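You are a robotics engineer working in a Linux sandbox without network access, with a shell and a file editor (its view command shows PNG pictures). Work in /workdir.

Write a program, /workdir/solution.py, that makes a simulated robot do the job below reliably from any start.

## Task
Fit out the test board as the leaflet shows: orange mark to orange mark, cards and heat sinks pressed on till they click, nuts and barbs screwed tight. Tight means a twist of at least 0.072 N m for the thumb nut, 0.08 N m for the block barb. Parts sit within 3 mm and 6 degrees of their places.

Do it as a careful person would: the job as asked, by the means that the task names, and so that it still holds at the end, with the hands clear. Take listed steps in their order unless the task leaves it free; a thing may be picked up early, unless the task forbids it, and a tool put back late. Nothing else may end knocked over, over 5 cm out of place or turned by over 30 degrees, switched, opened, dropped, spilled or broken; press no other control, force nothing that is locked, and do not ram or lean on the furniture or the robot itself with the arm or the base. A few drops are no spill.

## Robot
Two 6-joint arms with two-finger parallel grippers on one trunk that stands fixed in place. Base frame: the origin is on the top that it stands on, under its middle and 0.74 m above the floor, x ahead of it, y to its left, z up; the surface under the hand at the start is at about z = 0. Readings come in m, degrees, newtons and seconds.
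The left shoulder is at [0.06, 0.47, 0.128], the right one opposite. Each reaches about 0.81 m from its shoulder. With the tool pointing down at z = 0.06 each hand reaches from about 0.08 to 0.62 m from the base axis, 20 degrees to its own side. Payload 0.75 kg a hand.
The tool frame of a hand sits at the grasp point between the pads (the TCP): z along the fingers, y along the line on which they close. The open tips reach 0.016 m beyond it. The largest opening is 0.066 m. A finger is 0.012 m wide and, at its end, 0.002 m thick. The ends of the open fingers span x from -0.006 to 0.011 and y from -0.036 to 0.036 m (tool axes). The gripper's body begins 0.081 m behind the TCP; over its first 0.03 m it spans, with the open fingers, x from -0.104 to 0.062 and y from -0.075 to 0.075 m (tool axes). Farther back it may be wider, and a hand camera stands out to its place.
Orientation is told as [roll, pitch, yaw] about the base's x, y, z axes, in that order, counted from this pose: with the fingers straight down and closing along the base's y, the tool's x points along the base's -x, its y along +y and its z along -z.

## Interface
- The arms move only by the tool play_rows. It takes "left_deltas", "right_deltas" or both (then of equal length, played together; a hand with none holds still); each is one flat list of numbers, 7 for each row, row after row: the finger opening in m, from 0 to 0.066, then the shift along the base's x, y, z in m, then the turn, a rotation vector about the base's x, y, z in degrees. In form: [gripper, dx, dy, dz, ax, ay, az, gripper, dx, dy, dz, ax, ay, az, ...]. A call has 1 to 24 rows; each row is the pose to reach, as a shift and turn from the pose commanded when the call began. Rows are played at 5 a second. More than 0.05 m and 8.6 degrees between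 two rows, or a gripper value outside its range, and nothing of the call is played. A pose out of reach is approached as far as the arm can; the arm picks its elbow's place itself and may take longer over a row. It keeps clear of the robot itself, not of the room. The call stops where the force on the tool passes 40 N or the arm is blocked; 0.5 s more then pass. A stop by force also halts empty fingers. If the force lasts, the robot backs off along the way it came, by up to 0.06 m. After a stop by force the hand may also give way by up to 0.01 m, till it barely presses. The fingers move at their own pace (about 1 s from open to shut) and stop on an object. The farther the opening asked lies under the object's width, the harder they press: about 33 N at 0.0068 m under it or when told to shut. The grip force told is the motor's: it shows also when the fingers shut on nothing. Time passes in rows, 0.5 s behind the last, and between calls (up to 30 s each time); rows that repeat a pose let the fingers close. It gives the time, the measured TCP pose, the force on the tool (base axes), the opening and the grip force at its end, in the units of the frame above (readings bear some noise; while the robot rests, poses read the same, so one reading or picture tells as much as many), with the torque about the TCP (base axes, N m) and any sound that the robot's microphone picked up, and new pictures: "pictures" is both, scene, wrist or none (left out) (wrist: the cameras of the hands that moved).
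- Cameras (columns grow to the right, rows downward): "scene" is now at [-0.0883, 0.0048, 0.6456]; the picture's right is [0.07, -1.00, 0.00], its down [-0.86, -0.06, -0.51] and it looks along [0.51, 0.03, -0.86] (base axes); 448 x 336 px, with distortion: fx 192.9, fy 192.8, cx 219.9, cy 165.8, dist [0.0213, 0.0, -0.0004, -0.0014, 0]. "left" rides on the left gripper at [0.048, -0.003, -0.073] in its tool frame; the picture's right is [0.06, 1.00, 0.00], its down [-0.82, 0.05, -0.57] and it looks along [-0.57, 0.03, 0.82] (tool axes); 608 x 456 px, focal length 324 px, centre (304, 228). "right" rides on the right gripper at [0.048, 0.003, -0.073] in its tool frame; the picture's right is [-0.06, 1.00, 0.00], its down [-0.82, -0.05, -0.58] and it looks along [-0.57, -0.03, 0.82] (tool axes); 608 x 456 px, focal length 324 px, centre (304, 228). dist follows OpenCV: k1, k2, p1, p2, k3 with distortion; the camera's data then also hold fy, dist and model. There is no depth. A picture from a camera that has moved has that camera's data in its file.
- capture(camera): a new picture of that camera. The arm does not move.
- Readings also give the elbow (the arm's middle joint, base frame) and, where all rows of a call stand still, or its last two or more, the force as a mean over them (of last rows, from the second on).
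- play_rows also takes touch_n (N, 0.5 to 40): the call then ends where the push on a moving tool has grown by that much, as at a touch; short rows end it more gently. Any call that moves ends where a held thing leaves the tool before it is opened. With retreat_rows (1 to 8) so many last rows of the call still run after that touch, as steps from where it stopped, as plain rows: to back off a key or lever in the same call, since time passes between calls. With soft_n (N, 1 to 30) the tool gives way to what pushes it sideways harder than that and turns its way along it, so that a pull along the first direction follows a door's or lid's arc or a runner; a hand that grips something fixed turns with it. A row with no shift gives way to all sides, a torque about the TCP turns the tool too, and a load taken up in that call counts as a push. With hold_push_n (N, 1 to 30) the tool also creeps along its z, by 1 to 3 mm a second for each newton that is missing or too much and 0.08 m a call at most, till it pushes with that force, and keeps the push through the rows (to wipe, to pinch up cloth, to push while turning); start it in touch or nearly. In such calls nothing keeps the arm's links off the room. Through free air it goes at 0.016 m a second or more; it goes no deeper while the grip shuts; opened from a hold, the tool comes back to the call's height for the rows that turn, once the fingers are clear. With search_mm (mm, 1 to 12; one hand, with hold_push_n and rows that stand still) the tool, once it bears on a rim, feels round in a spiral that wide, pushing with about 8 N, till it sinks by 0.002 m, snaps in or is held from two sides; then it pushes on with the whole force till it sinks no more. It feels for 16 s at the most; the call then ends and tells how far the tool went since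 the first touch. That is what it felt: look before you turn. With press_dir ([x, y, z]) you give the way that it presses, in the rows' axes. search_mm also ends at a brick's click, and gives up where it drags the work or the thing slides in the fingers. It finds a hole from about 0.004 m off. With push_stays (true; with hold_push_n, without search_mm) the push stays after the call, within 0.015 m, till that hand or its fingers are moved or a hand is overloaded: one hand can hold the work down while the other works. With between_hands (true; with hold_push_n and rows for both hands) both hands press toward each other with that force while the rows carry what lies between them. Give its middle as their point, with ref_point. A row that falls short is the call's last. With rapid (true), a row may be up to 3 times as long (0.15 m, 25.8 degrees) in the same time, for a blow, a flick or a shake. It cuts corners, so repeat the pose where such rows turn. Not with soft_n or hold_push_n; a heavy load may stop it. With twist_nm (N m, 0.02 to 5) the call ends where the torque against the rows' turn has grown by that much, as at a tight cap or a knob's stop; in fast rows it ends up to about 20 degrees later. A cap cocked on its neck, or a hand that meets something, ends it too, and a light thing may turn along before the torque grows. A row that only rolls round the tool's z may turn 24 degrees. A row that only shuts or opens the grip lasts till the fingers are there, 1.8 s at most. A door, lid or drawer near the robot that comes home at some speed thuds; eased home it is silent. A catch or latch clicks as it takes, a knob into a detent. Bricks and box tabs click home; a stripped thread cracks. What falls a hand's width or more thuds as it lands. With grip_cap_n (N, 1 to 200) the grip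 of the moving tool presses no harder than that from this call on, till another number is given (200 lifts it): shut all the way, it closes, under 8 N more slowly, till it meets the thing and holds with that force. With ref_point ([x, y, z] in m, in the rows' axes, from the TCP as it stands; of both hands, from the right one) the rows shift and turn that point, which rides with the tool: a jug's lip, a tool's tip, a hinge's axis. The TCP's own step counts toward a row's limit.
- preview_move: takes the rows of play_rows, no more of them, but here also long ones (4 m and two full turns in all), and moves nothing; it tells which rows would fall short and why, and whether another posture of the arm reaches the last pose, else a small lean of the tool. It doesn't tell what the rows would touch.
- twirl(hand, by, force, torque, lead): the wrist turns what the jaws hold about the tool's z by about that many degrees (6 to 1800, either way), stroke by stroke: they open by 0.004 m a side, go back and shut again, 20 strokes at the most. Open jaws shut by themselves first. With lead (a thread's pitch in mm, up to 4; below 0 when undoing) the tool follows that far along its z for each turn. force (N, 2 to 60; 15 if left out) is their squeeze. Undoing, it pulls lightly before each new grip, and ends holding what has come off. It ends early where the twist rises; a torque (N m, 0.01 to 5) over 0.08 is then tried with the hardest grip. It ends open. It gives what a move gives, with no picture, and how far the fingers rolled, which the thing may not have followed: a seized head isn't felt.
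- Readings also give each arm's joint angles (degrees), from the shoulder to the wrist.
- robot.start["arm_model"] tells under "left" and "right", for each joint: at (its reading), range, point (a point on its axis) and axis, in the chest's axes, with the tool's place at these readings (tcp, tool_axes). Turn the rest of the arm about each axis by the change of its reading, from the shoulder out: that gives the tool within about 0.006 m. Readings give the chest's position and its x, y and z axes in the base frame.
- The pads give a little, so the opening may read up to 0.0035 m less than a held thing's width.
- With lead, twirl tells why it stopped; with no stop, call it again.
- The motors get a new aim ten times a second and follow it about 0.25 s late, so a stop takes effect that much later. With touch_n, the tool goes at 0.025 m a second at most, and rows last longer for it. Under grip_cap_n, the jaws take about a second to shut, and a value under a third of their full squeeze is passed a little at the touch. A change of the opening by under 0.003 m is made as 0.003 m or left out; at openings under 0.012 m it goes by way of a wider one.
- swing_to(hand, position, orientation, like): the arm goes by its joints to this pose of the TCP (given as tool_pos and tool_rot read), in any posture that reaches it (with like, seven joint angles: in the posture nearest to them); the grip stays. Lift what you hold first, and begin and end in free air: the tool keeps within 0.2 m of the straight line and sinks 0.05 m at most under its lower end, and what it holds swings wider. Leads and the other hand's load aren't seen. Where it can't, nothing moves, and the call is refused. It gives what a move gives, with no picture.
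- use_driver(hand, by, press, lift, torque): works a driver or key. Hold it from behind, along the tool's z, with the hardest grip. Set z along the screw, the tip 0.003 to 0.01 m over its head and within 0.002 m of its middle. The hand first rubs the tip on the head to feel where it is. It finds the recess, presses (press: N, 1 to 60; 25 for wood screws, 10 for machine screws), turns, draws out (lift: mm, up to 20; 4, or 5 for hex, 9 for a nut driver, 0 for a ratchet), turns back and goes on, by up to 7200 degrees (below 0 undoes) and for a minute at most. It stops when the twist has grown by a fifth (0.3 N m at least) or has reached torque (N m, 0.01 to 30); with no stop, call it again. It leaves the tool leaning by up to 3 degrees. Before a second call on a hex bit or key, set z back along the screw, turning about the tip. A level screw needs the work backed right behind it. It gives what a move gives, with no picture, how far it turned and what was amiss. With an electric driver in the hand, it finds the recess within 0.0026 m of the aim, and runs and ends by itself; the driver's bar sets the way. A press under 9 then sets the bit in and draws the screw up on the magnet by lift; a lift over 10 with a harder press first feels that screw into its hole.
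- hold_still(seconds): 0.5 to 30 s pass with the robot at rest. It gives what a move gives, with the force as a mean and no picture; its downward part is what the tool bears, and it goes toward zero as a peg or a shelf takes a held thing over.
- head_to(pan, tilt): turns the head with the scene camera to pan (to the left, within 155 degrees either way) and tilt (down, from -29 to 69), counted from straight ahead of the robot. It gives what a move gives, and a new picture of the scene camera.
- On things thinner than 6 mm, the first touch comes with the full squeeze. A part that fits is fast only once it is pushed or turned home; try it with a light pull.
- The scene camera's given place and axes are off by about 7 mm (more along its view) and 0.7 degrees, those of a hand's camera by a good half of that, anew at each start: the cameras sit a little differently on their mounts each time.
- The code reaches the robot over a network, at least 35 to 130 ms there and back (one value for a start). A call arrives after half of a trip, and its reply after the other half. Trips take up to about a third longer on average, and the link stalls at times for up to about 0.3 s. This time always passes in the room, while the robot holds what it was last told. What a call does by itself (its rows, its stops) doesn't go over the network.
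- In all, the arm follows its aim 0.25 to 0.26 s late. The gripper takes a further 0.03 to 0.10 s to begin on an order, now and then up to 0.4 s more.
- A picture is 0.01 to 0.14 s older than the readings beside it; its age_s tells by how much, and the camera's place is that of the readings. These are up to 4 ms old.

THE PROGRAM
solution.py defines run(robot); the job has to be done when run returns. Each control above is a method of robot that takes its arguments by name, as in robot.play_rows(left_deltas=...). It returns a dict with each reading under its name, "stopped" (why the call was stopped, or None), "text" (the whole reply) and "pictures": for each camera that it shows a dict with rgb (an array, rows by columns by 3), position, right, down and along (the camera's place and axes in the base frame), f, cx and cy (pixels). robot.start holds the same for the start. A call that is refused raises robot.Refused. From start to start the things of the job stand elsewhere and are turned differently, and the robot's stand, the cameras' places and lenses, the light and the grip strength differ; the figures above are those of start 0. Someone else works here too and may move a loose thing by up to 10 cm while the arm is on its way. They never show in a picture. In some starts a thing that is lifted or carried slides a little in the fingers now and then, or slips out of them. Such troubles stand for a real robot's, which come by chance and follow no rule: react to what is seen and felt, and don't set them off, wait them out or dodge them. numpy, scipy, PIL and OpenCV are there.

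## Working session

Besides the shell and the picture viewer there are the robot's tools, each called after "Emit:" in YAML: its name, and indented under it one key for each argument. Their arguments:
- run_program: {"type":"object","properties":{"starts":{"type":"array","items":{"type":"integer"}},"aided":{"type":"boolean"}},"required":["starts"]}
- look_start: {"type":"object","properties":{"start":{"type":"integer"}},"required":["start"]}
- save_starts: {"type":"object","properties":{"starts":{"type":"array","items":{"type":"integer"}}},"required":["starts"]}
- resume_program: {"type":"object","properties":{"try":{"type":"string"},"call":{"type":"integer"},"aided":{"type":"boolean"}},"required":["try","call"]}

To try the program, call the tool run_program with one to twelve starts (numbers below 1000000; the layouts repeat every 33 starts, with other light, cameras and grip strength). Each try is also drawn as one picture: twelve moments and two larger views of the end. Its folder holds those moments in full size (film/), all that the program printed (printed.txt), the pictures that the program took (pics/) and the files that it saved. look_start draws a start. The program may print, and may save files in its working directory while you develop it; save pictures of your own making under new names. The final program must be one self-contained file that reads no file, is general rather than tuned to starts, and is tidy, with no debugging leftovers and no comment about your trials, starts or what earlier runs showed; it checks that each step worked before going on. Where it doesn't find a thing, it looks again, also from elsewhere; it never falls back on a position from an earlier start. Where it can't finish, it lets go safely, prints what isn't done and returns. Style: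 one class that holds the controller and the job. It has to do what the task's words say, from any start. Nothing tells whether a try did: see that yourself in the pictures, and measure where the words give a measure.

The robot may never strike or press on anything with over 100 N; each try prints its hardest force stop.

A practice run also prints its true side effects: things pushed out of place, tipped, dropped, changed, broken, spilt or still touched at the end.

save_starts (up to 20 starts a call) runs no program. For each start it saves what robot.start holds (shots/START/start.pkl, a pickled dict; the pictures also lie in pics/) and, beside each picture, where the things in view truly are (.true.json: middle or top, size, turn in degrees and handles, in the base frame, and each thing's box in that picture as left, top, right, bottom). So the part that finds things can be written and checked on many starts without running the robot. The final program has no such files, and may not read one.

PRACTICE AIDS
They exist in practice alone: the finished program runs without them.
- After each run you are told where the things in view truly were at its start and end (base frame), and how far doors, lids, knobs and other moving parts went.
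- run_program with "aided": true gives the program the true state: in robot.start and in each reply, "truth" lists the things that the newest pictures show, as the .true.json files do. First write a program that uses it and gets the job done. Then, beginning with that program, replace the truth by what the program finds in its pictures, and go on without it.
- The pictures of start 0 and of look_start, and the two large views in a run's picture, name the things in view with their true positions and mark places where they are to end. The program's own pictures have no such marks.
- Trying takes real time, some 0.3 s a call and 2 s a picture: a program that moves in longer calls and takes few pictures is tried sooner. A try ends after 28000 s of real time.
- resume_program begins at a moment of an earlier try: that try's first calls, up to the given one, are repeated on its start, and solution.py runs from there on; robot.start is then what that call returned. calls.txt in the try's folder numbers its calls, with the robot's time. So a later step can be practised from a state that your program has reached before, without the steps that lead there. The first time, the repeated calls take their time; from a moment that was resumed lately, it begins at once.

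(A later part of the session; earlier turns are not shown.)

```bash
cd /workdir; cat src/85_fit.py; cat dev/x_base.py
```

```text
    # -------------------------------------------------------------------------- fitting

    def height_over(self, arm, pose):
        return gap(self.held_pose(arm), pose)[2]

    def off_line(self, arm, pose):
        foot = frame(arm.load.kind.foot)
        return length(gap(self.held_pose(arm) @ foot, pose @ foot)[:2])

    def dip(self, arm, pose):
        """Brings the held part down on its first touch over the pose, the last of the way by the shoulder alone."""
        kind = arm.load.kind
        touch = joints_for(arm, nudged(raised(pose, kind.entry) @ invert(arm.grip), -arm.stray))
        down = -np.eye(6)[1] / jacobian(touch)[2, 1]
        leeway = np.r_[0.7, 0.7, 2, 1.2 * DEG, 1.2 * DEG, 0.6 / kind.radius if kind.folds else 10 * DEG]
        self.settle(arm, nudged(true_tool(arm, touch - 3 * down), arm.stray), arm.grip @ frame(kind.foot), leeway, 4)
        self.note('aimed', arm.load, gap(self.held_pose(arm), pose))
        if self.off_line(arm, pose) > 3.5:
            raise Setback(f'the {kind.name} does not get over its place')
        depth = self.height_over(arm, pose) - kind.entry + 5
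        self.bear(arm, arm.q + np.outer([0.3, 0.6, 0.85, 1, 1], depth * down))
        self.note('dipped', arm.load, gap(self.held_pose(arm), pose), arm.force)

    def bear(self, arm, rows):
        if not self.play(arm, rows, touches=True):
            raise Setback(self.halt)

    def feel(self, arm, pose, sunk):
        """Leads the held part's foot along a widening spiral by the wrist, bearing down lightly, till it has sunk."""
        kind, t = arm.load.kind, np.linspace(0, 1, 49)[1:]
        foot = (invert(shoulder_frame(arm)) @ self.held_pose(arm) @ frame(kind.foot))[:3, 3]
        slopes, rows = jacobian(arm.q + joint_errors(arm, arm.q), foot), np.tile(arm.q, (len(t), 1))
        spiral = (0.5 + 3 * t)[:, None] * np.c_[np.cos(12 * np.pi * t), np.sin(12 * np.pi * t), 0 * t]
        rows[:, 3:] += spiral @ np.linalg.inv(slopes[[0, 1, 5], 3:]).T
        rows[:, 1] -= 4 / slopes[2, 1]
        for stretch in np.split(rows, 4)[:kind.rounds]:
            if self.height_over(arm, pose) > sunk:
                self.bear(arm, stretch)
                self.note('  spiral', None, gap(self.held_pose(arm), pose), arm.force)

    def insert(self, arm, pose):
        """Lowers the held part onto its studs or into its slot or socket, till it is lodged there."""
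        part, kind = arm.load, arm.load.kind
        witness = self.call_witness(arm) if len(kind.homes) or part.failures else None
        depth = kind.entry - kind.lodged
        sunk = kind.lodged + max(0.3 * depth - 0.7, depth - 3.2, 1.1)
        self.check_grip(arm, witness)
        for attempt in range(6):
            if not self.is_free(arm, joints_for(arm, raised(pose, 2) @ invert(arm.grip))[None], ignored=part, alone=True)[0]:
                raise Setback(f'the {kind.name} has shifted in the fingers')
            self.slide(arm, raised(pose, kind.entry + 7) @ invert(arm.grip), speed=6, rest=2)
            self.check_grip(arm, witness)
            self.dip(arm, frame(np.r_[self.random.normal(0, 0.25 * attempt, 2), 0]) @ pose)
            self.feel(arm, pose, sunk)
            height = self.height_over(arm, pose)
            if kind.lodged + 1 < height < sunk:
                self.slide(arm, frame(-np.r_[gap(self.held_pose(arm), pose)[:2] / 2, height - kind.lodged + 3]) @ self.tool(arm),
                           speed=3, rest=2, touches=True)
                self.note('lowered', arm.load, gap(self.held_pose(arm), pose), arm.force)
            if kind.folds and kind.entry > 4:
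                self.check_grip(arm, witness)
            height = max(self.height_over(arm, pose), proud_of(kind, self.held_pose(arm), pose) - 0.025 * kind.radius)
            self.note('lodged', arm.load, height)
            bar = min(sunk + 0.5 * attempt, kind.lodged + np.clip(0.55 * depth, 1.5, 4)) + 3.5 * (not depth)
            if height < bar and self.off_line(arm, pose) < 3 + 0.02 * kind.radius:
                return
            self.slide(arm, raised(self.tool(arm), kind.entry + 9 - self.height_over(arm, pose)), speed=4, rest=2)
            witness = witness or self.call_witness(arm)
            self.check_grip(arm, witness)
        raise Setback(f'the {kind.name} does not go in')

    def bearing(self, arm, force):
        """The joints' aims at which the tool bears down on what it touches with about that force."""
        return arm.q - force * jacobian(arm.q)[2] / STIFFNESS

    def press(self, arm, limit):
        """Bears down harder and harder, till a click is heard or the force has reached the limit. Tells whether it clicked."""
        lowest = self.tool(arm)[2, 3] - 11
        for force in np.arange(8, 70, 4):
            if self.clicked or arm.force[2] > limit or self.halt or self.tool(arm)[2, 3] < lowest:
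                break
            self.play(arm, [self.bearing(arm, force)] * 2, touches=True)
            self.note('press', None, force, arm.force, self.tool(arm)[2, 3] - lowest - 11, self.clicked)
        self.relax(arm)
        return self.clicked

    def press_on_top(self, arm, part, axes):
        """Presses a lodged part home with the shut fingertips, with the tool's axes as given. Tells whether it clicked."""
        spot = carry(part.pose, np.array([np.r_[part.kind.foot[:2] / 2, part.kind.half[2]]]))[0]
        tool = frame(spot, axes) @ frame((-PAD_MIDDLE, 0, -TIP))
        self.clicked = False
        self.set_fingers(arm, 0)
        self.travel(arm, joints_for(arm, raised(tool, 25)))
        self.slide(arm, raised(tool, 6), speed=8, rest=2)
        self.look(arm)
        self.settle(arm, raised(tool, 5), frame(TIP * Z), np.r_[0.7, 0.7, 2, [3 * DEG] * 3])
        self.slide(arm, raised(tool, -3), speed=3, rest=2, touches=True)
        self.press(arm, 34)
        self.slide(arm, raised(self.tool(arm), STAND_OFF), speed=10, rest=2)
        return self.clicked

    def roll(self, arm, goal, pace, push=0, **options):
        """Turns the last joint to the goal at that pace (degrees a row). Tells whether it got there."""
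        rows = np.tile(self.bearing(arm, push), (int(abs(goal - arm.q[5]) / (pace * DEG)) + 1, 1))
        rows[:, 5] = np.linspace(arm.q[5], goal, len(rows) + 1)[1:]
        return self.play(arm, rows, touches=push > 0, **options)

    def regrip(self, arm, pose, squeeze):
        """Opens the fingers, rolls the hand back and shuts it again on a round part that stands at the pose.

        Tells whether it has got hold of it."""
        def centre(leeway):
            tool = facing(-Z, self.tool(arm)[:3, 1], (pose @ arm.grasp.tool)[:3, 3])
            self.note('regrip', arm.load, gap(self.tool(arm), tool))
            with contextlib.suppress(Setback):
                self.settle(arm, tool, frame(10 * Z), leeway * np.r_[1.3, 1.3, 1.6, 2 * DEG, 2 * DEG, 10 * DEG])

        self.play(arm, [arm.q], arm.grasp.width + 8)
        centre(1.5)
        self.roll(arm, -STROKE, 22)
        centre(1)
        self.shut(arm, squeeze)
        return self.holds(arm)

    def screw(self, arm, pose, height):
        """Screws the part down from that height, lightly and stroke by stroke, then firmly and slowly.

        Tells whether it is tight."""
        kind, lowest = arm.load.kind, height - 1.5 * arm.load.kind.pitch
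        self.shut(arm, 12)
        while height > -3.5 * kind.pitch and self.holds(arm):
            start = arm.q[5]
            free = self.roll(arm, STROKE, 22, 3 * (height > lowest), twist_nm=0.06)
            height -= kind.pitch * max(arm.q[5] - start, 1) / (2 * np.pi)
            self.note('stroke', arm.load, free, (arm.q[5] - start) / DEG, height, arm.torque, arm.force, arm.width, self.height_over(arm, pose))
            if not free and self.regrip(arm, raised(pose, max(height, 0)), 200):
                start = arm.q[5]  # dev
                free = self.roll(arm, arm.q[5] + 70 * DEG, 3, twist_nm=1.6 * kind.torque)
                self.note('tighten', arm.load, free, (arm.q[5] - start) / DEG, arm.torque, arm.force, arm.width)
                if not free and 'torque grew' in self.halt and self.holds(arm):
                    return True
            self.regrip(arm, raised(pose, max(height, 0)), 12)
        return False

    def screw_on(self, arm, part, grasp, pose, height):
        """Takes hold of a part that stands at that height over its seat, and screws it further. Tells whether it is tight."""
        tool = raised(pose, height) @ grasp.tool
        self.set_fingers(arm, grasp.width + 8)
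        self.travel(arm, joints_for(arm, backed(tool, STAND_OFF)), rest=2)
        self.look(arm)
        self.slide(arm, backed(tool, 0.8 * STAND_OFF), backed(tool, 4), tool, speed=8, rest=2)
        arm.load, arm.grasp, arm.grip = part, grasp, invert(grasp.tool)
        tight = self.regrip(arm, raised(pose, height), 12) and self.screw(arm, pose, height)
        self.let_go(arm)
        return tight

    def height_seen(self, part, pose, arms):
        """How far new pictures show the part standing over the pose; None if they don't show it there.

        Of fits that are about as good, the one nearest to its noted height counts."""
        kind, sights = part.kind, self.sights_of(part, self.look_closely(part, arms))
        fits = [fit_edges(sights, raised(pose, height), doubt_of((1, 1, 2), 3 if kind.folds else 1))
                for height in np.arange(0, min(kind.entry, 7) + 1, 2)]
        seen, _, share = max(fits, key=lambda fit: fit[2] - 0.012 * abs(gap(fit[0], part.pose)[2]))
        part.pose = seen if share > 0.2 else part.pose
        self.note('verified', part, gap(seen, pose), share, 'proud', proud_of(kind, seen, pose))
        return proud_of(kind, seen, pose) if share > 0.2 and length(gap(seen, pose)[:2]) < 2.5 else None

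    def fit(self, arm, seat, pose):
        """Fits the held part at that seat, and notes it as seated once the sound, the twist and the pictures agree."""
        part, kind, grasp, arms = arm.load, arm.load.kind, arm.grasp, [arm, self.other(arm)]
        self.sought, self.clicked = pose @ invert(arm.grip), False
        self.travel(arm, joints_for(arm, raised(self.sought, kind.entry + 25)), rest=2)
        self.insert(arm, pose)
        axes = self.tool(arm)[:3, :3]
        fast = self.press(arm, 22) if kind.way == 'press' else kind.way == 'screw' and self.screw(arm, pose, kind.lodged)
        self.let_go(arm)
        for tries_left in range(3, -1, -1):
            part.pose = raised(pose, 0 if fast else kind.lodged)
            height = self.height_seen(part, pose, arms)
            height = self.height_seen(part, pose, arms) if height is None else height
            if fast:
                home = height is None or height < FLUSH[kind.way] or not tries_left
            elif kind.way == 'lay':
                home = height is not None and height < min(0.6 * kind.entry, FLUSH['lay'])
            else:
                home = kind.way == 'press' and not tries_left and height is not None and height < kind.lodged / 2
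            if home:
                part.seat = seat
                return
            if height is None or kind.way == 'lay' or not tries_left:
                break
            if kind.way == 'press':
                fast |= self.press_on_top(arm, part, axes)
            else:
                fast = self.screw_on(arm, part, grasp, pose, max(height, 0))
        raise Setback(f'the {kind.name} is not home')

    # -------------------------------------------------------------------------- the order of work

    def start_up(self):
        """Finds the board, the arms' errors, the leaflet and the parts."""
        self.find_board()
        views = []
        for arm in self.nearest_arms(np.zeros(2)):
            self.furnish(75, 30)
            views += self.calibrate(arm)
        views = [self.place_view(view) for view in views]
        self.find_leaflet(views)
        self.take_stock(views, TABLE, True)

    def advance(self, part, aside=False):
        """Takes a part to its seat, or to a stop on the table. Tells whether there was a way to take it.

        A part that has twice failed to go in from one grip is gripped anew first."""
        anew = self.holder(part) is not None and part.failures % 2 == 0
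        plan = self.plan(part, anew, aside) if self.holder(part) else self.pick_up(part, aside)
        for step in range(5 if plan else 0):
            if self.holder(part):
                self.move_on(self.holder(part), plan, not (aside or anew and step == 0))
        return plan is not None

    def on_board(self, part):
        points = carry(part.pose, part.kind.outline)
        return touching(points * (1, 1, 0) + 10 * Z, -2, [(PCB, UPRIGHT)]).any()

    def next_part(self, kind):
        """The part to deal with next: one in hand, one in trouble, one that lies on the board, or the handiest."""
        def rank(part):
            ease = self.choose_grasp(part, self.plan(part, False))[0] if part.kind is kind else 0
            return not self.holder(part), part.failures % 4 == 0, not self.on_board(part), ease

        return min((part for part in self.loose_parts()
                    if part.kind is kind or self.holder(part) or self.on_board(part) and part.failures < 3),
                   key=rank, default=None)

    def make_room(self, part):
        """Sets the nearest loose neighbour of a part aside; failing that, pushes the part itself into the open."""
        own = cKDTree(carry(part.pose, part.kind.outline))
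        gaps = [(own.query(carry(other.pose, other.kind.outline))[0].min(), other)
                for other in self.loose_parts() if other is not part and not at_home(other.kind, other.pose[None])[0]]
        for distance, other in sorted(gaps, key=lambda entry: entry[0]):
            if distance < 70 and self.advance(other, True):
                return
        self.shove(part)

    def recover(self, arm):
        """After a setback: notes a part that has been lost, and gets the hand clear of what is around it."""
        self.relax(arm)
        if arm.load is not None:
            self.make_do(arm)
        if arm.load is not None and not self.holds(arm):
            part, pose, arm.load = arm.load, self.held_pose(arm), None
            part.pose = dropped(part.kind, pose[None], self.ground(part))[0]
        if not self.is_free(arm, arm.q[None], 2, alone=True)[0]:
            tool = self.tool(arm)
            goal = backed(tool, STAND_OFF) if arm.load is None else raised(tool, 30)
            self.follow(arm, self.straight_way(arm, tool, goal), 8, rest=2)

    def goes_through(self, step, *arguments):
        """Does a step, and recovers if that ends in a setback. Tells whether it ended without one."""
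        self.sought = None
        try:
            step(*arguments)
            return True
        except Setback as setback:
            print(f'Setback: {setback}.')
        self.mishaps += [self.sought] * (self.sought is not None)
        for arm in self.arms:
            with contextlib.suppress(Setback):
                self.recover(arm)
        return False

    def deal_with(self, part, kind):
        """Takes a part of that kind onward and any other out of the way, or makes room for doing so."""
        if not self.advance(part, part.kind is not kind):
            self.make_room(part)

    def add(self, kind):
        """Fits one more part of that kind."""
        wanted, self.mishaps = len(self.free_seats(kind)) - 1, []
        for _ in range(16):
            in_stock = any(part.kind is kind for part in self.loose_parts())
            if self.missing(kind) > in_stock * self.written_off.get(kind.name, 0) and len(self.free_arms()) == 2:
                self.goes_through(self.search, kind)
                self.written_off[kind.name] = self.missing(kind)
            part = self.next_part(kind)
            if part is None:
                raise Setback(f'a {kind.name} is not to be found')
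            part.failures += not self.goes_through(self.deal_with, part, kind)
            if len(self.free_seats(kind)) == wanted:
                return
        raise Setback(f'the {kind.name} does not get fitted')

    def stand_down(self):
        """Puts down what the hands still hold, and takes them clear of the board."""
        for arm in self.arms * 3:
            if arm.load is not None:
                self.goes_through(self.advance, arm.load, True)
        for arm in self.arms:
            self.goes_through(self.park, arm)

    def run(self):
        try:
            self.start_up()
            for kind in KINDS:
                while self.free_seats(kind):
                    self.add(kind)
        except Setback as setback:
            left = ', '.join(f'{len(self.free_seats(kind))} x {kind.name}' for kind in KINDS if self.free_seats(kind))
            print(f'Stopped: {setback}. Not done: {left}.')
        if self.fixed is not None:
            self.stand_down()


def run(robot):
    Job(robot).run()
import sys,time,pickle,os,traceback,re; sys.path.insert(0,'/workdir/dev')
from job import *
np.set_printoptions(precision=2,suppress=True,linewidth=190)
KIND={k.name:k for k in KINDS}
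def plain(bodies):
    names={id(m):n for n,m in dict(F1=FINGERS[1],F0=FINGERS[-1],PALM=PALM,FORE=FORE,UPPER=UPPER).items()}; names.update({id(k.model):k.name for k in KINDS})
    return [(names[id(m)],T) for m,T in bodies]
def fmt(x):
    if isinstance(x,np.ndarray) and x.shape==(6,): return '[%.1f %.1f %.1f | %.1f %.1f %.1f]'%(*x[:3],*x[3:]/DEG)
    if isinstance(x,np.ndarray): return str(x.round(1))
    return '%.2f'%x if isinstance(x,(float,np.floating)) else str(x)
def gname(kind,g):
    n=[i for i,h in enumerate(kind.grasps) if h is g]
    return n[0] if n else 'IMPROVISED skew %.0f span %.0f'%(length(gap(g.start,g.tool)[3:])/DEG,g.span)
class Logged(Job):
    limit=3000; patience=600; t=0; t_add=0
    def __init__(s,robot):
        sys.stdout=open('out.txt','w',buffering=1); os.makedirs('w',exist_ok=True)
        s.n=0; s.tag=''; s.things={}; s.moves=[]; s.views=[]; s.t0=time.time(); s.reply=robot.start; super().__init__(robot); s.heed(robot.start)
        s.start_no=int(re.search(r'start(\d+)',os.getcwd()).group(1))
    def heed(s,r):
        s.truth=r.get('truth') or []
        for t in s.truth:
            c=np.array(t['centre'])*1000
            for k in list(s.things):
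                if k[0]==t['name'] and length(c-k[1:])<5: del s.things[k]
            s.things[(t['name'],*c)]=t
    def shift(s): return np.r_[np.round((s.base[:2,3]-(-303,-25))/50)*50+(-303,-25),0]
    def true_near(s,part,place=None):
        place=part.pose[:3,3] if place is None else place
        c=[(np.array(t['centre'])*1000+s.shift(),t) for t in s.truth if t['name']==part.kind.name]
        if not c: return ''
        p,t=min(c,key=lambda c:length(c[0]-place)); return 'true %s yaw %s tilt %s'%(p.round(),t.get('yaw'),t.get('tilt'))
    def note(s,what,part,*a):
        print('%4d'%s.n,what,*[fmt(x) for x in a], ('%s at %s up %s %s'%(part.kind.name,part.pose[:3,3].round(1),part.pose[2,:3].round(2),s.true_near(part))) if what in('examined','verified','doubtful','not found') else '', ' '.join('%.2f'%f.value for f in getattr(part,'fits',[])) if what in('examined','doubtful','not found') else '')
    def call(s,control,**a):
        if s.limit and (s.t>s.limit or s.t-s.t_add>s.patience): raise TimeoutError('guard')
        try: r=super().call(control,**a)
        except Setback as e: print('    ',s.n,'REFUSED',e); raise
        s.n+=1; s.heed(r); s.reply=r; s.t=r.get('t') or s.t
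        extra=[l for l in r['text'].split('\n') if l and not l.startswith(('t:','left_','right_','chest','head pan','left joints','right joints','truth','stops so far'))]
        if control not in('capture','head_to') and extra: print('    ',s.n,control,'|'.join(extra)[:420],'| stopped:' if r.get('stopped') else '',r.get('stopped') or '')
        return r
    def play(s,arm,rows,opening=None,touches=False,**o):
        q0,l0=arm.q,arm.aim; ok=super().play(arm,rows,opening,touches,**o); s.moves.append((s.n,arm.name,q0,l0,np.array(rows),arm.q,arm.aim,np.r_[arm.force,arm.torque],ok,{**o,'touches':touches})); return ok
    def shoot(s,cam):
        v=super().shoot(cam); v.n=s.n; cv2.imwrite('w/%03d.png'%s.n,v.rgb[:,:,::-1]); return v
    def place_view(s,v):
        v=super().place_view(v); a=v.arm
        if not hasattr(v,'tag'): v.tag,v.truth=s.tag,s.truth
        pickle.dump(dict(n=v.n,tag=v.tag,arm=a.name,q=v.q,pose=v.pose,tool=v.tool,width=v.width,f=v.f,fix=v.fix,truth=v.truth,blockers=plain(v.blockers),cover=plain(v.cover),
            mount=mount_frame(a),load=a.load and (a.load.kind.name,a.grasp,a.grip),parts=[(p.kind.name,p.pose,p.seat) for p in s.parts]),open('w/%03d.pkl'%v.n,'wb'))
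        return v
    def save(s,name='state.pkl'):
        ix=lambda p:None if p is None else [i for i,q in enumerate(s.parts) if q is p][0]
        pickle.dump(dict(n=s.n,arms=[{**vars(a),'load':ix(a.load)} for a in s.arms],base=s.base,moves=s.moves if name=='state.pkl' else [],things=s.things,leaflet=s.leaflet,blanks=[(k.name,p) for k,p in s.blanks],
            parts=[{**{k:v for k,v in vars(p).items() if k not in('views','fits')},'kind':p.kind.name} for p in s.parts]),open(name,'wb'))
        print('saved',name,s.n,'calls',round(time.time()-s.t0),'s real',round(time.process_time(),1),'s cpu, t',s.now())
    def now(s): return s.reply.get('t') or s.reply.get('time') or (re.search(r't: ([\d.]+)',s.reply.get('text','')) or [0,None])[1]
    def mark(s): s.save('w/at%d.pk'%s.n)
    def restore(s,name):
        st=pickle.load(open(name,'rb')); s.parts=[Record(**{**p,'kind':KIND[p['kind']]}) for p in st['parts']]
        s.arms=[Record(**{**a,'load':None if a['load'] is None else s.parts[a['load']]}) for a in st['arms']]
        s.base,s.leaflet,s.n=st['base'],st['leaflet'],st['n']; s.blanks=[(KIND[k],p) for k,p in st['blanks']]; s.furnish(); s.read(s.robot.start)
    def quick(s):
        import glob
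        for d in sorted(glob.glob('/workdir/runs/*_start%d'%s.start_no))[::-1]:
            f=sorted(glob.glob(d+'/w/at*.pk'),key=lambda f:int(f.split('at')[-1][:-3]))
            if f and int(d.split('/')[-1][:3])>=22 and int(f[0].split('at')[-1][:-3])>60:
                s.restore(f[0]); s.n=0; print('quick from',f[0])
                for a in s.arms: a.aim,a.adrift=a.q,True; s.follow(a,s.arc_way(a.q,s.parking(a,0)),50); a.stray=np.zeros(6)
                for p in s.parts:
                    if p.kind is SPRING and p.pose[2,2]<0: p.pose=p.pose@UPSIDE_DOWN
                return True
        return False
    def fit(s,arm,seat,pose): s.mark(); return super().fit(arm,seat,pose)
    def add(s,kind): s.t_add=s.t; print('=====',kind.name,'t',s.t); s.mark(); return super().add(kind)
    def hand_over(s,arm,*a): print('     hand over from',arm.name); return super().hand_over(arm,*a)
    def search(s,kind): print('     search',kind.name,s.missed_at); return super().search(kind)
    def take(s,arm,part,grasp):
        T=part.pose@grasp.start; print('     take',part.kind.name,arm.name,gname(part.kind,grasp),'lean %.0f'%np.degrees(np.arccos(np.clip(-T[2,2],-1,1))),'w',grasp.width,'fits',grasp.fits); return super().take(arm,part,grasp)
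    def job(s,todo=None,fresh=True):
        try:
            if fresh=='quick' and s.quick(): pass
            elif fresh: s.start_up(); print('missing',[(k.name,s.missing(k)) for k in KINDS if s.missing(k)],'t',s.reply.get('t'))
            for kind in ([KINDS[k] for k in todo] if todo else [k for k in KINDS for _ in s.free_seats(k)]):
                try: s.add(kind)
                except Setback as e:
                    print('GAVE UP',e); s.stand_down()
                    if kind.name in('water block','mounting spring'): break
            s.stand_down(); print('LEFT',[(k.name,len(s.free_seats(k))) for k in KINDS if s.free_seats(k)])
        except Exception: print(traceback.format_exc())
        finally: s.save()
```

```bash
cd /workdir; cat src/60_robot.py
```

```text
# ------------------------------------------------------------------------------------ the job

STAND_OFF, LIFT, STROKE = 35.0, 40.0, 150 * DEG
PLAY = (5.0, 11.0)  # By how much the fingers open beyond a part's width: where it is tight, and elsewhere.
STOP_COST = 3.0
FLUSH = {'lay': 2.5, 'press': 3.5, 'screw': 2.0}  # How far over its seat a part that is home may seem to stand.


class Setback(Exception):
    """A step did not work out; the text says how."""


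class Job:
    """The controller of both arms and the job that they do."""

    def __init__(self, robot):
        self.robot = robot
        self.random = np.random.default_rng(0)
        self.arms = [Record(name=name, shoulder=frame(place), errors=np.zeros(23), doubt=np.diag(ARM_SPREAD ** 2),
                            sightings=[], bias=np.zeros(6), opening=66.0, load=None, stray=np.zeros(6))
                     for name, place in SHOULDERS.items()]
        self.base, self.parts, self.leaflet = np.eye(4), [], None
        self.fixed, self.maps, self.blanks, self.written_off = None, {}, [], {}
        self.missed_at, self.sought, self.mishaps, self.clicked, self.halt = None, None, [], False, None
        self.read(robot.start)
        for arm in self.arms:
            arm.aim, arm.adrift = arm.q, True

    # -------------------------------------------------------------------------- readings and rows

    def call(self, control, **arguments):
        try:
            reply = getattr(self.robot, control)(**arguments)
        except self.robot.Refused as refusal:
            raise Setback(f'{control} was refused ({refusal})') from None
        self.read(reply)
        self.clicked |= 'snap' in reply['text'] or 'click' in reply['text']
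        return reply

    def read(self, reply):
        for arm in self.arms:
            if f'{arm.name}_tool_pos' in reply:
                axes = Rotation.from_euler('xyz', reply[f'{arm.name}_tool_rot'], degrees=True).as_matrix()
                place = 1000 * np.array(reply[f'{arm.name}_tool_pos']) - SHOULDERS[arm.name]
                arm.q = inverse(frame(place, axes) @ DOWN)
                arm.width = 1000 * reply[f'{arm.name}_grip_width']
                arm.squeeze = reply[f'{arm.name}_gripper_force']
                arm.force = np.array(reply[f'{arm.name}_force'])
                arm.torque = np.array(reply[f'{arm.name}_ft_torque'])
                arm.angles = list(reply[f'{arm.name}_joint angles'])

    def tool(self, arm):
        """Where the tool is, by the arm's model and by what the last picture from near here made of it."""
        return nudged(true_tool(arm, arm.q), arm.stray)

    def play(self, arm, rows, opening=None, touches=False, **options):
        """Plays rows of joint readings to reach. Tells whether the call ran to its end.

        A joint that is to move is led by the dead band of its friction. One that is to stay is aimed at the middle
        of that band, where its motor's jitter does not stir it.
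        touches: the tool may be held up short of the last row, and then goes on bearing on what it has met."""
        if arm.adrift:
            self.anchor(arm)
        arm.opening = arm.opening if opening is None else float(np.clip(opening, 0, 66))
        start, anchor, idle, aims = arm.q, arm.q, np.full(6, 2), []
        lead = arm.aim - start - dead_band(start)[0] - arm.bias
        for q in rows:
            middle, half = dead_band(q)
            moving = np.abs(q - anchor) > 0.02 * DEG
            idle = np.where(moving, 0, idle + 1)
            lead = np.where(moving, np.sign(q - anchor) * half, lead * (touches | (idle < 2)))
            anchor = np.where(moving, q, anchor)
            aims.append(q + middle + arm.bias + lead)
        tools = forward(np.array([arm.aim, *aims]))
        steps, strides = gap(tools[1:], tools[0]), gap(tools[1:], tools[:-1])
        if length(strides[:, :3]).max() > 48 or length(strides[:, 3:]).max() > 8.2 * DEG:
            options['rapid'] = True
        deltas = np.c_[np.full(len(aims), arm.opening / 1000), steps[:, :3] / 1000, steps[:, 3:] / DEG]
        reply = self.call('play_rows', **{f'{arm.name}_deltas': deltas.ravel().tolist()}, pictures='none', **options)
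        arm.aim, self.halt = aims[-1], reply['stopped'] or 'out of reach' in reply['text'] and 'a pose is out of reach'
        if self.halt:
            for each in self.arms:
                each.aim, each.adrift = each.q, True
            return False
        if not touches:
            arm.bias += 0.2 * (anchor != start) * np.clip(rows[-1] - arm.q, -0.5 * DEG, 0.5 * DEG)
        return True

    def anchor(self, arm):
        """Commands the arm's present pose outright, so that the rows' origin is known exactly again."""
        aim = arm.q + dead_band(arm.q)[0]
        tool = frame(SHOULDERS[arm.name]) @ forward(aim) @ DOWN
        with contextlib.suppress(Setback):
            self.call('swing_to', hand=arm.name, position=(tool[:3, 3] / 1000).tolist(), like=arm.angles,
                      orientation=Rotation.from_matrix(tool[:3, :3]).as_euler('xyz', degrees=True).tolist())
            arm.aim, arm.adrift = aim, False

    def follow(self, arm, way, speed=60.0, opening=None, rest=0, **options):
        """Moves along a way of joint readings at up to speed mm a row, easing off at its end.

        The more weight the shoulder bears, the slower it turns, above all when it lifts a large part."""
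        way = np.vstack([arm.q, way])
        tools = forward(way)
        steps = gap(tools[1:], tools[:-1])
        strides = np.diff(way, axis=0) / DEG
        heavy = (strides[:, 1] < 0) & (arm.load is not None and arm.load.kind.radius > 50)
        pace = np.maximum(9.5 - (7 + 2.3 * heavy) * np.abs(weight_moments(way[1:])[:, 0]), 0.6)
        cost = np.max([length(steps[:, :3]) / speed, length(steps[:, 3:]) / (min(speed / 3.5, 19) * DEG),
                       np.abs(strides[:, 1]) / pace, np.abs(strides[:, 2]) / 10], 0)
        clock = np.r_[0, np.cumsum(cost + 1e-9)]
        times = np.linspace(0, clock[-1], int(np.ceil(clock[-1] + 0.3)) + 1)[1:]
        if clock[-1] * speed > 40:
            times = np.r_[times[:-1] * (1 - 0.2 / len(times)), clock[-1] - 0.2 * times[0], clock[-1]]
        rows = np.stack([np.interp(np.r_[times, [clock[-1]] * rest], clock, joint) for joint in way.T], -1)
        return all(self.play(arm, part, opening, **options) for part in np.array_split(rows, -(-len(rows) // 24)))

    def straight_way(self, arm, start, goal):
        step = gap(goal, start)
        count = int(max(length(step[:3]) / 6, length(step[3:]) / (4 * DEG))) + 2
        return joints_for(arm, nudged(start, np.linspace(0, 1, count)[1:, None] * step - arm.stray))

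    def arc_way(self, start, goal):
        a, b = to_cylinder(start), to_cylinder(goal)
        count = int(np.max(np.abs(b - a) / (1.5 * DEG, 12, 12, 4 * DEG, 4 * DEG, 6 * DEG))) + 2
        return from_cylinder(np.linspace(a, b, count)[1:])

    def slide(self, arm, *goals, speed=20.0, **options):
        """Takes the tool straight to each of the goals in turn."""
        way = [self.straight_way(arm, start, goal) for start, goal in zip((self.tool(arm), *goals), goals)]
        if not self.follow(arm, np.vstack(way), speed, **options):
            raise Setback(self.halt)

    def settle(self, arm, goal, point, leeway, tries=5):
        """Brings a point that rides on the tool (a frame in its axes) to where it is with the tool at the goal.

        leeway: how far it may stay off, along and about the three axes. Each try stirs the joints as little as it can."""
        for _ in range(tries):
            place = self.tool(arm) @ point
            miss = gap(goal @ point, place) / leeway
            if length(miss) < 1:
                return
            base = shoulder_frame(arm)
            slopes = np.kron(np.eye(2), base[:3, :3]) @ jacobian(
                arm.q + joint_errors(arm, arm.q), (invert(base) @ place)[:3, 3]) / leeway[:, None]
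            choices = slopes * grid(*[(0, 1)] * 6)[1:, None]
            effort = 0.01 * (slopes ** 2).sum(0) + 0.2 / (2 * DEG) ** 2
            steps = np.linalg.solve(choices.transpose(0, 2, 1) @ choices + np.diag(effort), (miss @ choices)[..., None])[..., 0]
            left = ((miss - steps @ slopes.T) ** 2).sum(1) + steps ** 2 @ effort + 0.4 * ((choices * JITTER) ** 2).sum((1, 2))
            step = steps[np.argmin(left)]
            if not self.play(arm, [arm.q + step / max(np.abs(step).max() / (4 * DEG), 1)] * 3):
                raise Setback(self.halt)

    def set_fingers(self, arm, opening, **options):
        return self.play(arm, [arm.q], opening, True, **options)

    def relax(self, arm):
        """Takes the push off the tool."""
        self.play(arm, [arm.q] * 2)

    # -------------------------------------------------------------------------- room to move

    def furnish(self, floor=0, slack=0):
        """Maps what stands fixed. floor: the height of what may lie unseen; slack: the doubt in the arms' places."""
        self.fixed, self.maps = np.zeros(MAP_SHAPE, np.int16), {}
        for model, T in self.furniture():
            heap(self.fixed, model, T)
        self.fixed = cv2.dilate(np.maximum(self.fixed, 10 * floor), np.ones((2 * slack + 1,) * 2, np.uint8)) + 10 * slack

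    def furniture(self):
        return [(BOARD, UPRIGHT), (STORES, UPRIGHT), (ROOM, UPRIGHT), (MAST, self.base),
                *[(ARM_FOOT, arm.shoulder) for arm in self.arms],
                (LEAFLET_ROOM, UPRIGHT) if self.leaflet is None else (LEAFLET, self.leaflet)]

    def resting(self, ignored=None):
        return [(part.kind.model, part.pose) for part in self.parts
                if part is not ignored and all(part is not arm.load for arm in self.arms)]

    def heights(self, ignored=None):
        """The height maps, one for each margin, of all that stands fixed and of the parts at rest."""
        bodies = self.resting(ignored)
        key = b''.join(T.tobytes() for _, T in bodies)
        if key not in self.maps:
            heights = self.fixed.copy()
            for model, T in bodies:
                heap(heights, model, T)
            self.maps = dict([*self.maps.items()][-1:] + [(key, with_margins(heights))])
        return self.maps[key]

    def other(self, arm):
        return self.arms[arm is self.arms[0]]

    def free_arms(self):
        return [arm for arm in self.arms if arm.load is None]

    def bodies(self, arm, q=None, opening=None):
        upper, fore, tool = true_links(arm, arm.q if q is None else q)
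        return hand_bodies(tool, arm.width if opening is None else opening) + [(FORE, fore), (UPPER, upper)]

    def is_free(self, arm, q, level=0, opening=None, ignored=None, alone=False):
        """Whether the arm is in range and clear at each row of q, by the margin of that level at least.

        From level 1 on, what the hand holds counts too. alone: as if the other arm were not there."""
        free = within_range(arm, q)
        free[free] = off_own_body(arm, q[free])
        points, least = hand_points(arm.width if opening is None else opening)
        if arm.load is not None and arm.load is not ignored:
            held = carry(arm.grip, arm.load.kind.outline)
            points, least = np.vstack([points, held]), np.r_[least, np.full(len(held), -1)]
        maps, count, other = self.heights(ignored), len(points), self.other(arm)
        neighbours = self.bodies(other)
        if other.load is not None and other.load is not ignored:
            neighbours.append((other.load.kind.model, self.tool(other) @ other.grip))
        for rows in np.array_split(np.flatnonzero(free), free.sum() // 600 + 1) if free.any() else ():
            upper, fore, tool = np.float32(true_links(arm, q[rows]))
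            wanted = np.broadcast_to(level, len(q))[rows, None]
            places = np.hstack([carry(T, np.float32(own))
                                for T, own in ((tool, points), (fore, FORE_POINTS), (upper, UPPER_POINTS))])
            levels = np.hstack([np.maximum(wanted, least), np.tile(np.clip(wanted, 2, 3), places.shape[1] - count)])
            hit = 10 * places[..., 2] < maps.take(levels * maps[0].size + cell_of(places))
            hit[:, :count] &= (wanted > 0) | (least >= 0)
            clear = ~hit.any(1)
            if not alone:
                clear[clear] = ~touching(places[clear], np.take(MARGINS, np.maximum(levels[clear], 2)), neighbours).any(1)
            free[rows] = clear
        return free

    def route(self, arm, goal, tries=120):
        """A clear way of joint readings to the goal, or None. The margins grow with the distance from its ends."""
        ends = np.array([to_cylinder(arm.q), to_cylinder(goal)])
        tools = true_tool(arm, np.array([arm.q, goal]))
        for k in range(tries):
            size = min(k / 40, 1) * self.random.uniform(0.3, 1)
            bends = ends + size * (self.random.normal(size=(2, 6)) * (0.25, 70, 50, 0.2, 0.2, 0.5) + (0, -30, 170, 0, 0, 0))
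            bends[:, 3:5] += size * self.random.random() * ((0, np.pi) - ends[:, 3:5])
            bends[:, 1] = np.minimum(bends[:, 1], np.sqrt(np.maximum(600 ** 2 - bends[:, 2] ** 2, 0)))
            stops = [arm.q, *(from_cylinder(bends) if k else []), goal]
            way = np.vstack([self.arc_way(a, b) for a, b in zip(stops, stops[1:])])
            marks = carry(true_tool(arm, way), HAND_MARKS)[:, None] - carry(tools, HAND_MARKS)
            away = length(marks).mean(-1)
            level = np.minimum(np.digitize(away.min(1), (12, 28, 55, 100)), 4 - 3 * k // tries)
            excused = (away[:, 0] < 8) | ((away[:, 0] < 40) & ~within_range(arm, way) & within_range(arm, way, -3 * DEG))
            if (self.is_free(arm, way, level) | excused).all():
                return way
        return None

    def travel(self, arm, goal, **options):
        """Goes to the joint readings by a clear way; the other arm makes room if it has to."""
        other = self.other(arm)
        if other.load is None and length(true_tool(arm, goal)[:2, 3] - self.tool(other)[:2, 3]) < 380:
            self.park(other)
        way, arm.stray = self.route(arm, goal), np.zeros(6)
        if way is None and other.load is None and self.park(other):
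            way = self.route(arm, goal)
        if way is None:
            raise Setback(f'no clear way for the {arm.name} arm')
        if not self.follow(arm, way, 50 if arm.load is None else 36, **options):
            raise Setback(self.halt)

    def parking(self, arm, outward):
        side = 1 if arm.name == 'left' else -1
        return from_cylinder(np.array([side * outward * DEG, 230, 300, 0, np.pi, 0]))

    def park(self, arm):
        """Takes the arm out of the other's way. Tells whether it moved."""
        places = np.array([self.parking(arm, outward) for outward in (25, 15, 5, -5)])
        if np.abs(places - arm.q).max(1).min() < 5 * DEG and self.is_free(arm, arm.q[None], 3)[0]:
            return False
        for goal in places[self.is_free(arm, places, 3)]:
            way = self.route(arm, goal)
            if way is not None:
                return self.follow(arm, way, 50)
        return False

    # -------------------------------------------------------------------------- pictures and calibration

    def shoot(self, camera):
        picture = self.call('capture', camera=camera)['pictures'][camera]
        pose = facing(picture['along'], picture['down'], 1000 * np.array(picture['position']))
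        return Record(rgb=np.ascontiguousarray(picture['rgb'], np.uint8), pose=pose, f=picture['f'],
                      centre=np.array([picture['cx'], picture['cy']]) - 0.5)

    def look(self, arm):
        """A picture of the hand's camera. Where it shows the board, the arm's model learns from it."""
        view = self.shoot(arm.name)
        view.arm, view.width, view.cover = arm, arm.width, self.bodies(self.other(arm))
        view.q = inverse(frame(-np.array(SHOULDERS[arm.name])) @ view.pose @ invert(MOUNTS[arm.name]))
        view.pose, slope = camera_model(arm, view.q)
        spread = np.sqrt(np.diag(slope @ arm.doubt @ slope.T))
        slack = float(np.clip(np.ceil(3 * (length(spread[:2]) + 250 * length(spread[3:]))), 7, 60))
        pixels, depth = project(view, np.c_[PADS, np.full(len(PADS), BOARD_TOP)])
        seen = ((pixels > 0) & (pixels < view.rgb.shape[1::-1])).all(1) & (depth > 0) & (depth < 380)
        view.fix, guess = None, view.pose
        for _ in range(0 if seen.sum() < 25 else 1 if slack < 12 else 7):
            view.fix = view.fix or locate_by_pads(view, slack)
            view.pose = nudged(guess, slope @ np.linalg.cholesky(arm.doubt) @ self.random.normal(size=23))
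        if view.fix:
            arm.sightings.append((view.q, view.fix[0], np.linalg.inv(view.fix[1] + doubt_of(0.15, 0.03))))
            refit_arm(arm)
        self.place_view(view)
        arm.stray = gap(view.tool, true_tool(arm, view.q))
        return view

    def place_view(self, view):
        """Sets where a picture was taken, by the arm's model and by the pads that it shows."""
        view.pose = camera_model(view.arm, view.q)[0]
        if view.fix:
            own, model = np.linalg.inv(view.fix[1]), np.linalg.inv(doubt_of(0.3, 0.06))
            view.pose = nudged(view.pose, np.linalg.solve(own + model, own @ gap(view.fix[0], view.pose)))
        view.tool = view.pose @ invert(mount_frame(view.arm))
        view.blockers = hand_bodies(view.tool, view.width)[:2] + self.bodies(view.arm, view.q)[3:] + view.cover
        return view

    def set_base(self, base):
        for arm in self.arms:
            shoulder = base @ frame(SHOULDERS[arm.name])
            if arm.sightings:
                arm.errors[10:13] -= gap(shoulder, arm.shoulder)[:3]
            arm.shoulder = shoulder
        self.base = base

    def find_board(self):
        """Sets the world frame roughly, by the green board in the scene camera's picture."""
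        for arm in self.arms:
            self.follow(arm, self.arc_way(arm.q, self.parking(arm, 0)), 50)
        for pan in (0, 20, -20):
            self.call('head_to', pan=pan, tilt=58)
            view = self.shoot('scene')
            top = from_above(view, view.rgb, (50, -350), (110, 190), 4, BOARD_TOP)
            green = cv2.morphologyEx(is_green(top).astype(np.uint8), cv2.MORPH_OPEN, np.ones((2, 2)))
            green = cv2.morphologyEx(green, cv2.MORPH_CLOSE, np.ones((7, 7)))
            share = cv2.blur(green.astype(np.float32), (61, 57), borderType=cv2.BORDER_CONSTANT)
            if share.max() > 0.35:
                middle = np.argwhere(share > 0.97 * share.max()).mean(0) * 4 + (50, -350)
                return self.set_base(frame((32 - middle[0], -middle[1], 0)))
        raise Setback('the board is not in sight')

    def camera_at(self, arm, spots, slant, distances, count, row=110):
        """Joint readings of random views that show the spots above the fingers, from up to that slant."""
        draw = self.random.uniform
        sight = unit(np.c_[draw(-slant, slant, (count, 2)), -np.ones(count)])
        eyes = facing(sight, about(Z, draw(-np.pi, np.pi, count))[:, :3, 1], spots - draw(*distances, (count, 1)) * sight)
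        mount = mount_frame(arm)
        return joints_for(arm, eyes @ invert(facing(mount[:3, :3] @ (0, row - 228, 324), Y, mount[:3, 3])))

    def reaches(self, arm, q):
        """Takes the open hand there. Tells whether a way led there."""
        try:
            self.travel(arm, q, rest=2)
        except Setback:
            return False
        if arm.width < 64:
            self.set_fingers(arm, 66)
        return True

    def visit(self, arm, q):
        return self.look(arm) if self.reaches(arm, q) else None

    def calibrate(self, arm):
        """Looks at the board from the places that tell most about the arm's errors. Gives the pictures."""
        spots = np.c_[self.random.uniform((-30, -80), (80, 80), (2500, 2)), np.full(2500, BOARD_TOP)]
        q = self.camera_at(arm, spots, 0.9, (215, 310), 2500, 120)
        q = q[within_range(arm, q, 4 * DEG) & self.is_free(arm, q, 2)][:150]
        slopes = np.array([camera_model(arm, row)[1] for row in q]) / np.r_[[0.3] * 3, [0.06 * DEG] * 3][:, None]
        views = []
        while len(arm.sightings) < 8:
            if len(views) > 20 or not len(q):
                raise Setback(f'the {arm.name} camera cannot make out the board')
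            gain = np.linalg.slogdet(np.eye(6) + slopes @ arm.doubt @ slopes.transpose(0, 2, 1))[1]
            best = np.argmax(gain - 0.5 * np.abs(q - arm.q).max(1))
            views.append(self.visit(arm, q[best]))
            q, slopes = np.delete(q, best, 0), np.delete(slopes, best, 0)
        self.set_base(frame(arm.errors[10:13] * (1, 1, 0)) @ self.base)
        self.park(arm)
        self.find_fingers(arm)
        return [view for view in views if view]

    def find_fingers(self, arm):
        """Learns where the camera sits on the hand, from the fingers' outlines at three openings."""
        mount, sights = mount_frame(arm), []
        for opening in (20, 42, 66):
            self.follow(arm, [arm.q], opening=opening, rest=3)
            view = self.shoot(arm.name)
            view.pose = mount
            sights += [(build(placed(frame(side * arm.width / 2 * Y), FINGER_LINES[side].pieces)), view, ())
                       for side in (-1, 1)]
        fits = [fit_edges(sights, frame(dz * Z), doubt_of((0.6, 0.6, 3), (0.2, 0.2, 1)), UPRIGHT, (6, 3, 2))
                for dz in (-4, 0, 4)]
        tool, doubt, share = max(fits, key=lambda fit: fit[2])
        lever = np.eye(6)
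        lever[:3, 3:] = np.cross(np.eye(3), mount[:3, 3]).T
        if share > 0.25:
            weight = np.linalg.inv(lever @ (doubt + doubt_of(0.25, 0.25)) @ lever.T)
            arm.sightings.append((None, invert(tool) @ mount, weight))
            refit_arm(arm)

    def shown(self, view, spots, heights):
        """Which spots on the table a picture shows from near enough and past all that stands in the way."""
        rays = view.pose[:3, 3] - spots
        seen = (length(rays) < 430) & (rays[:, 2] > 0.62 * length(rays)) & (project(view, spots)[1] > 0)
        pixels = np.clip(project(view, spots)[0], 0, np.array(view.open.shape[::-1]) - 1).astype(int)
        seen &= view.open[pixels[:, 1], pixels[:, 0]]
        line = spots[seen] + rays[seen] * np.array([0.03, 0.06, 0.12, 0.2, 0.35, 0.6])[:, None, None]
        seen[seen] = (line[..., 2] > height_at(heights, line)).all(0)
        return seen

    def survey(self, views, region, times):
        """Adds pictures till all of the region has been seen that many times, as far as the arms get to see it."""
        heights, spots = self.ground(), grid(*[np.arange(low, high, 22) for low, high in region.T])
        spots = np.c_[spots, height_at(heights, spots) + 6]
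        spots = spots[spots[:, 2] < 36]

        def tally(view):
            view.open = ~outline_mask(view, view.blockers, 10)
            view.open[:10] = view.open[380:] = view.open[:, :10] = view.open[:, -10:] = False
            return self.shown(view, spots, heights)

        counts = sum(map(tally, views), np.zeros(len(spots)))
        for arm in sorted(self.free_arms(), key=lambda arm: not views or views[-1].arm is not arm):
            q = self.camera_at(arm, self.random.choice(spots, 2500), 0.45, (270, 330), 2500, 100)
            q = q[within_range(arm, q, 2 * DEG) & self.is_free(arm, q, 3, 66, alone=True)][:300]
            mount = mount_frame(arm)
            blank = Record(rgb=np.zeros((456, 608)), f=324.0, centre=np.array([304, 228]), pose=mount,
                           blockers=hand_bodies(UPRIGHT, 66)[:2])
            tally(blank)
            sights = np.array([self.shown(Record(**{**vars(blank), 'pose': pose}), spots, heights)
                               for pose in true_tool(arm, q) @ mount]).reshape(len(q), len(spots))
            own = length(spots - arm.shoulder[:3, 3]) < length(spots - self.other(arm).shoulder[:3, 3]) + 60
            while len(q):
                gains = sights @ (np.maximum(times - counts, 0) ** 2 * own) / times
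                best = np.argmax(gains * (1 - 0.08 * np.abs(q - arm.q).max(1)))
                if gains[best] < 0.006 * len(spots) + 1:
                    break
                view, sights[best] = self.visit(arm, q[best]), False
                if view:
                    views.append(view)
                    counts += tally(view)
```

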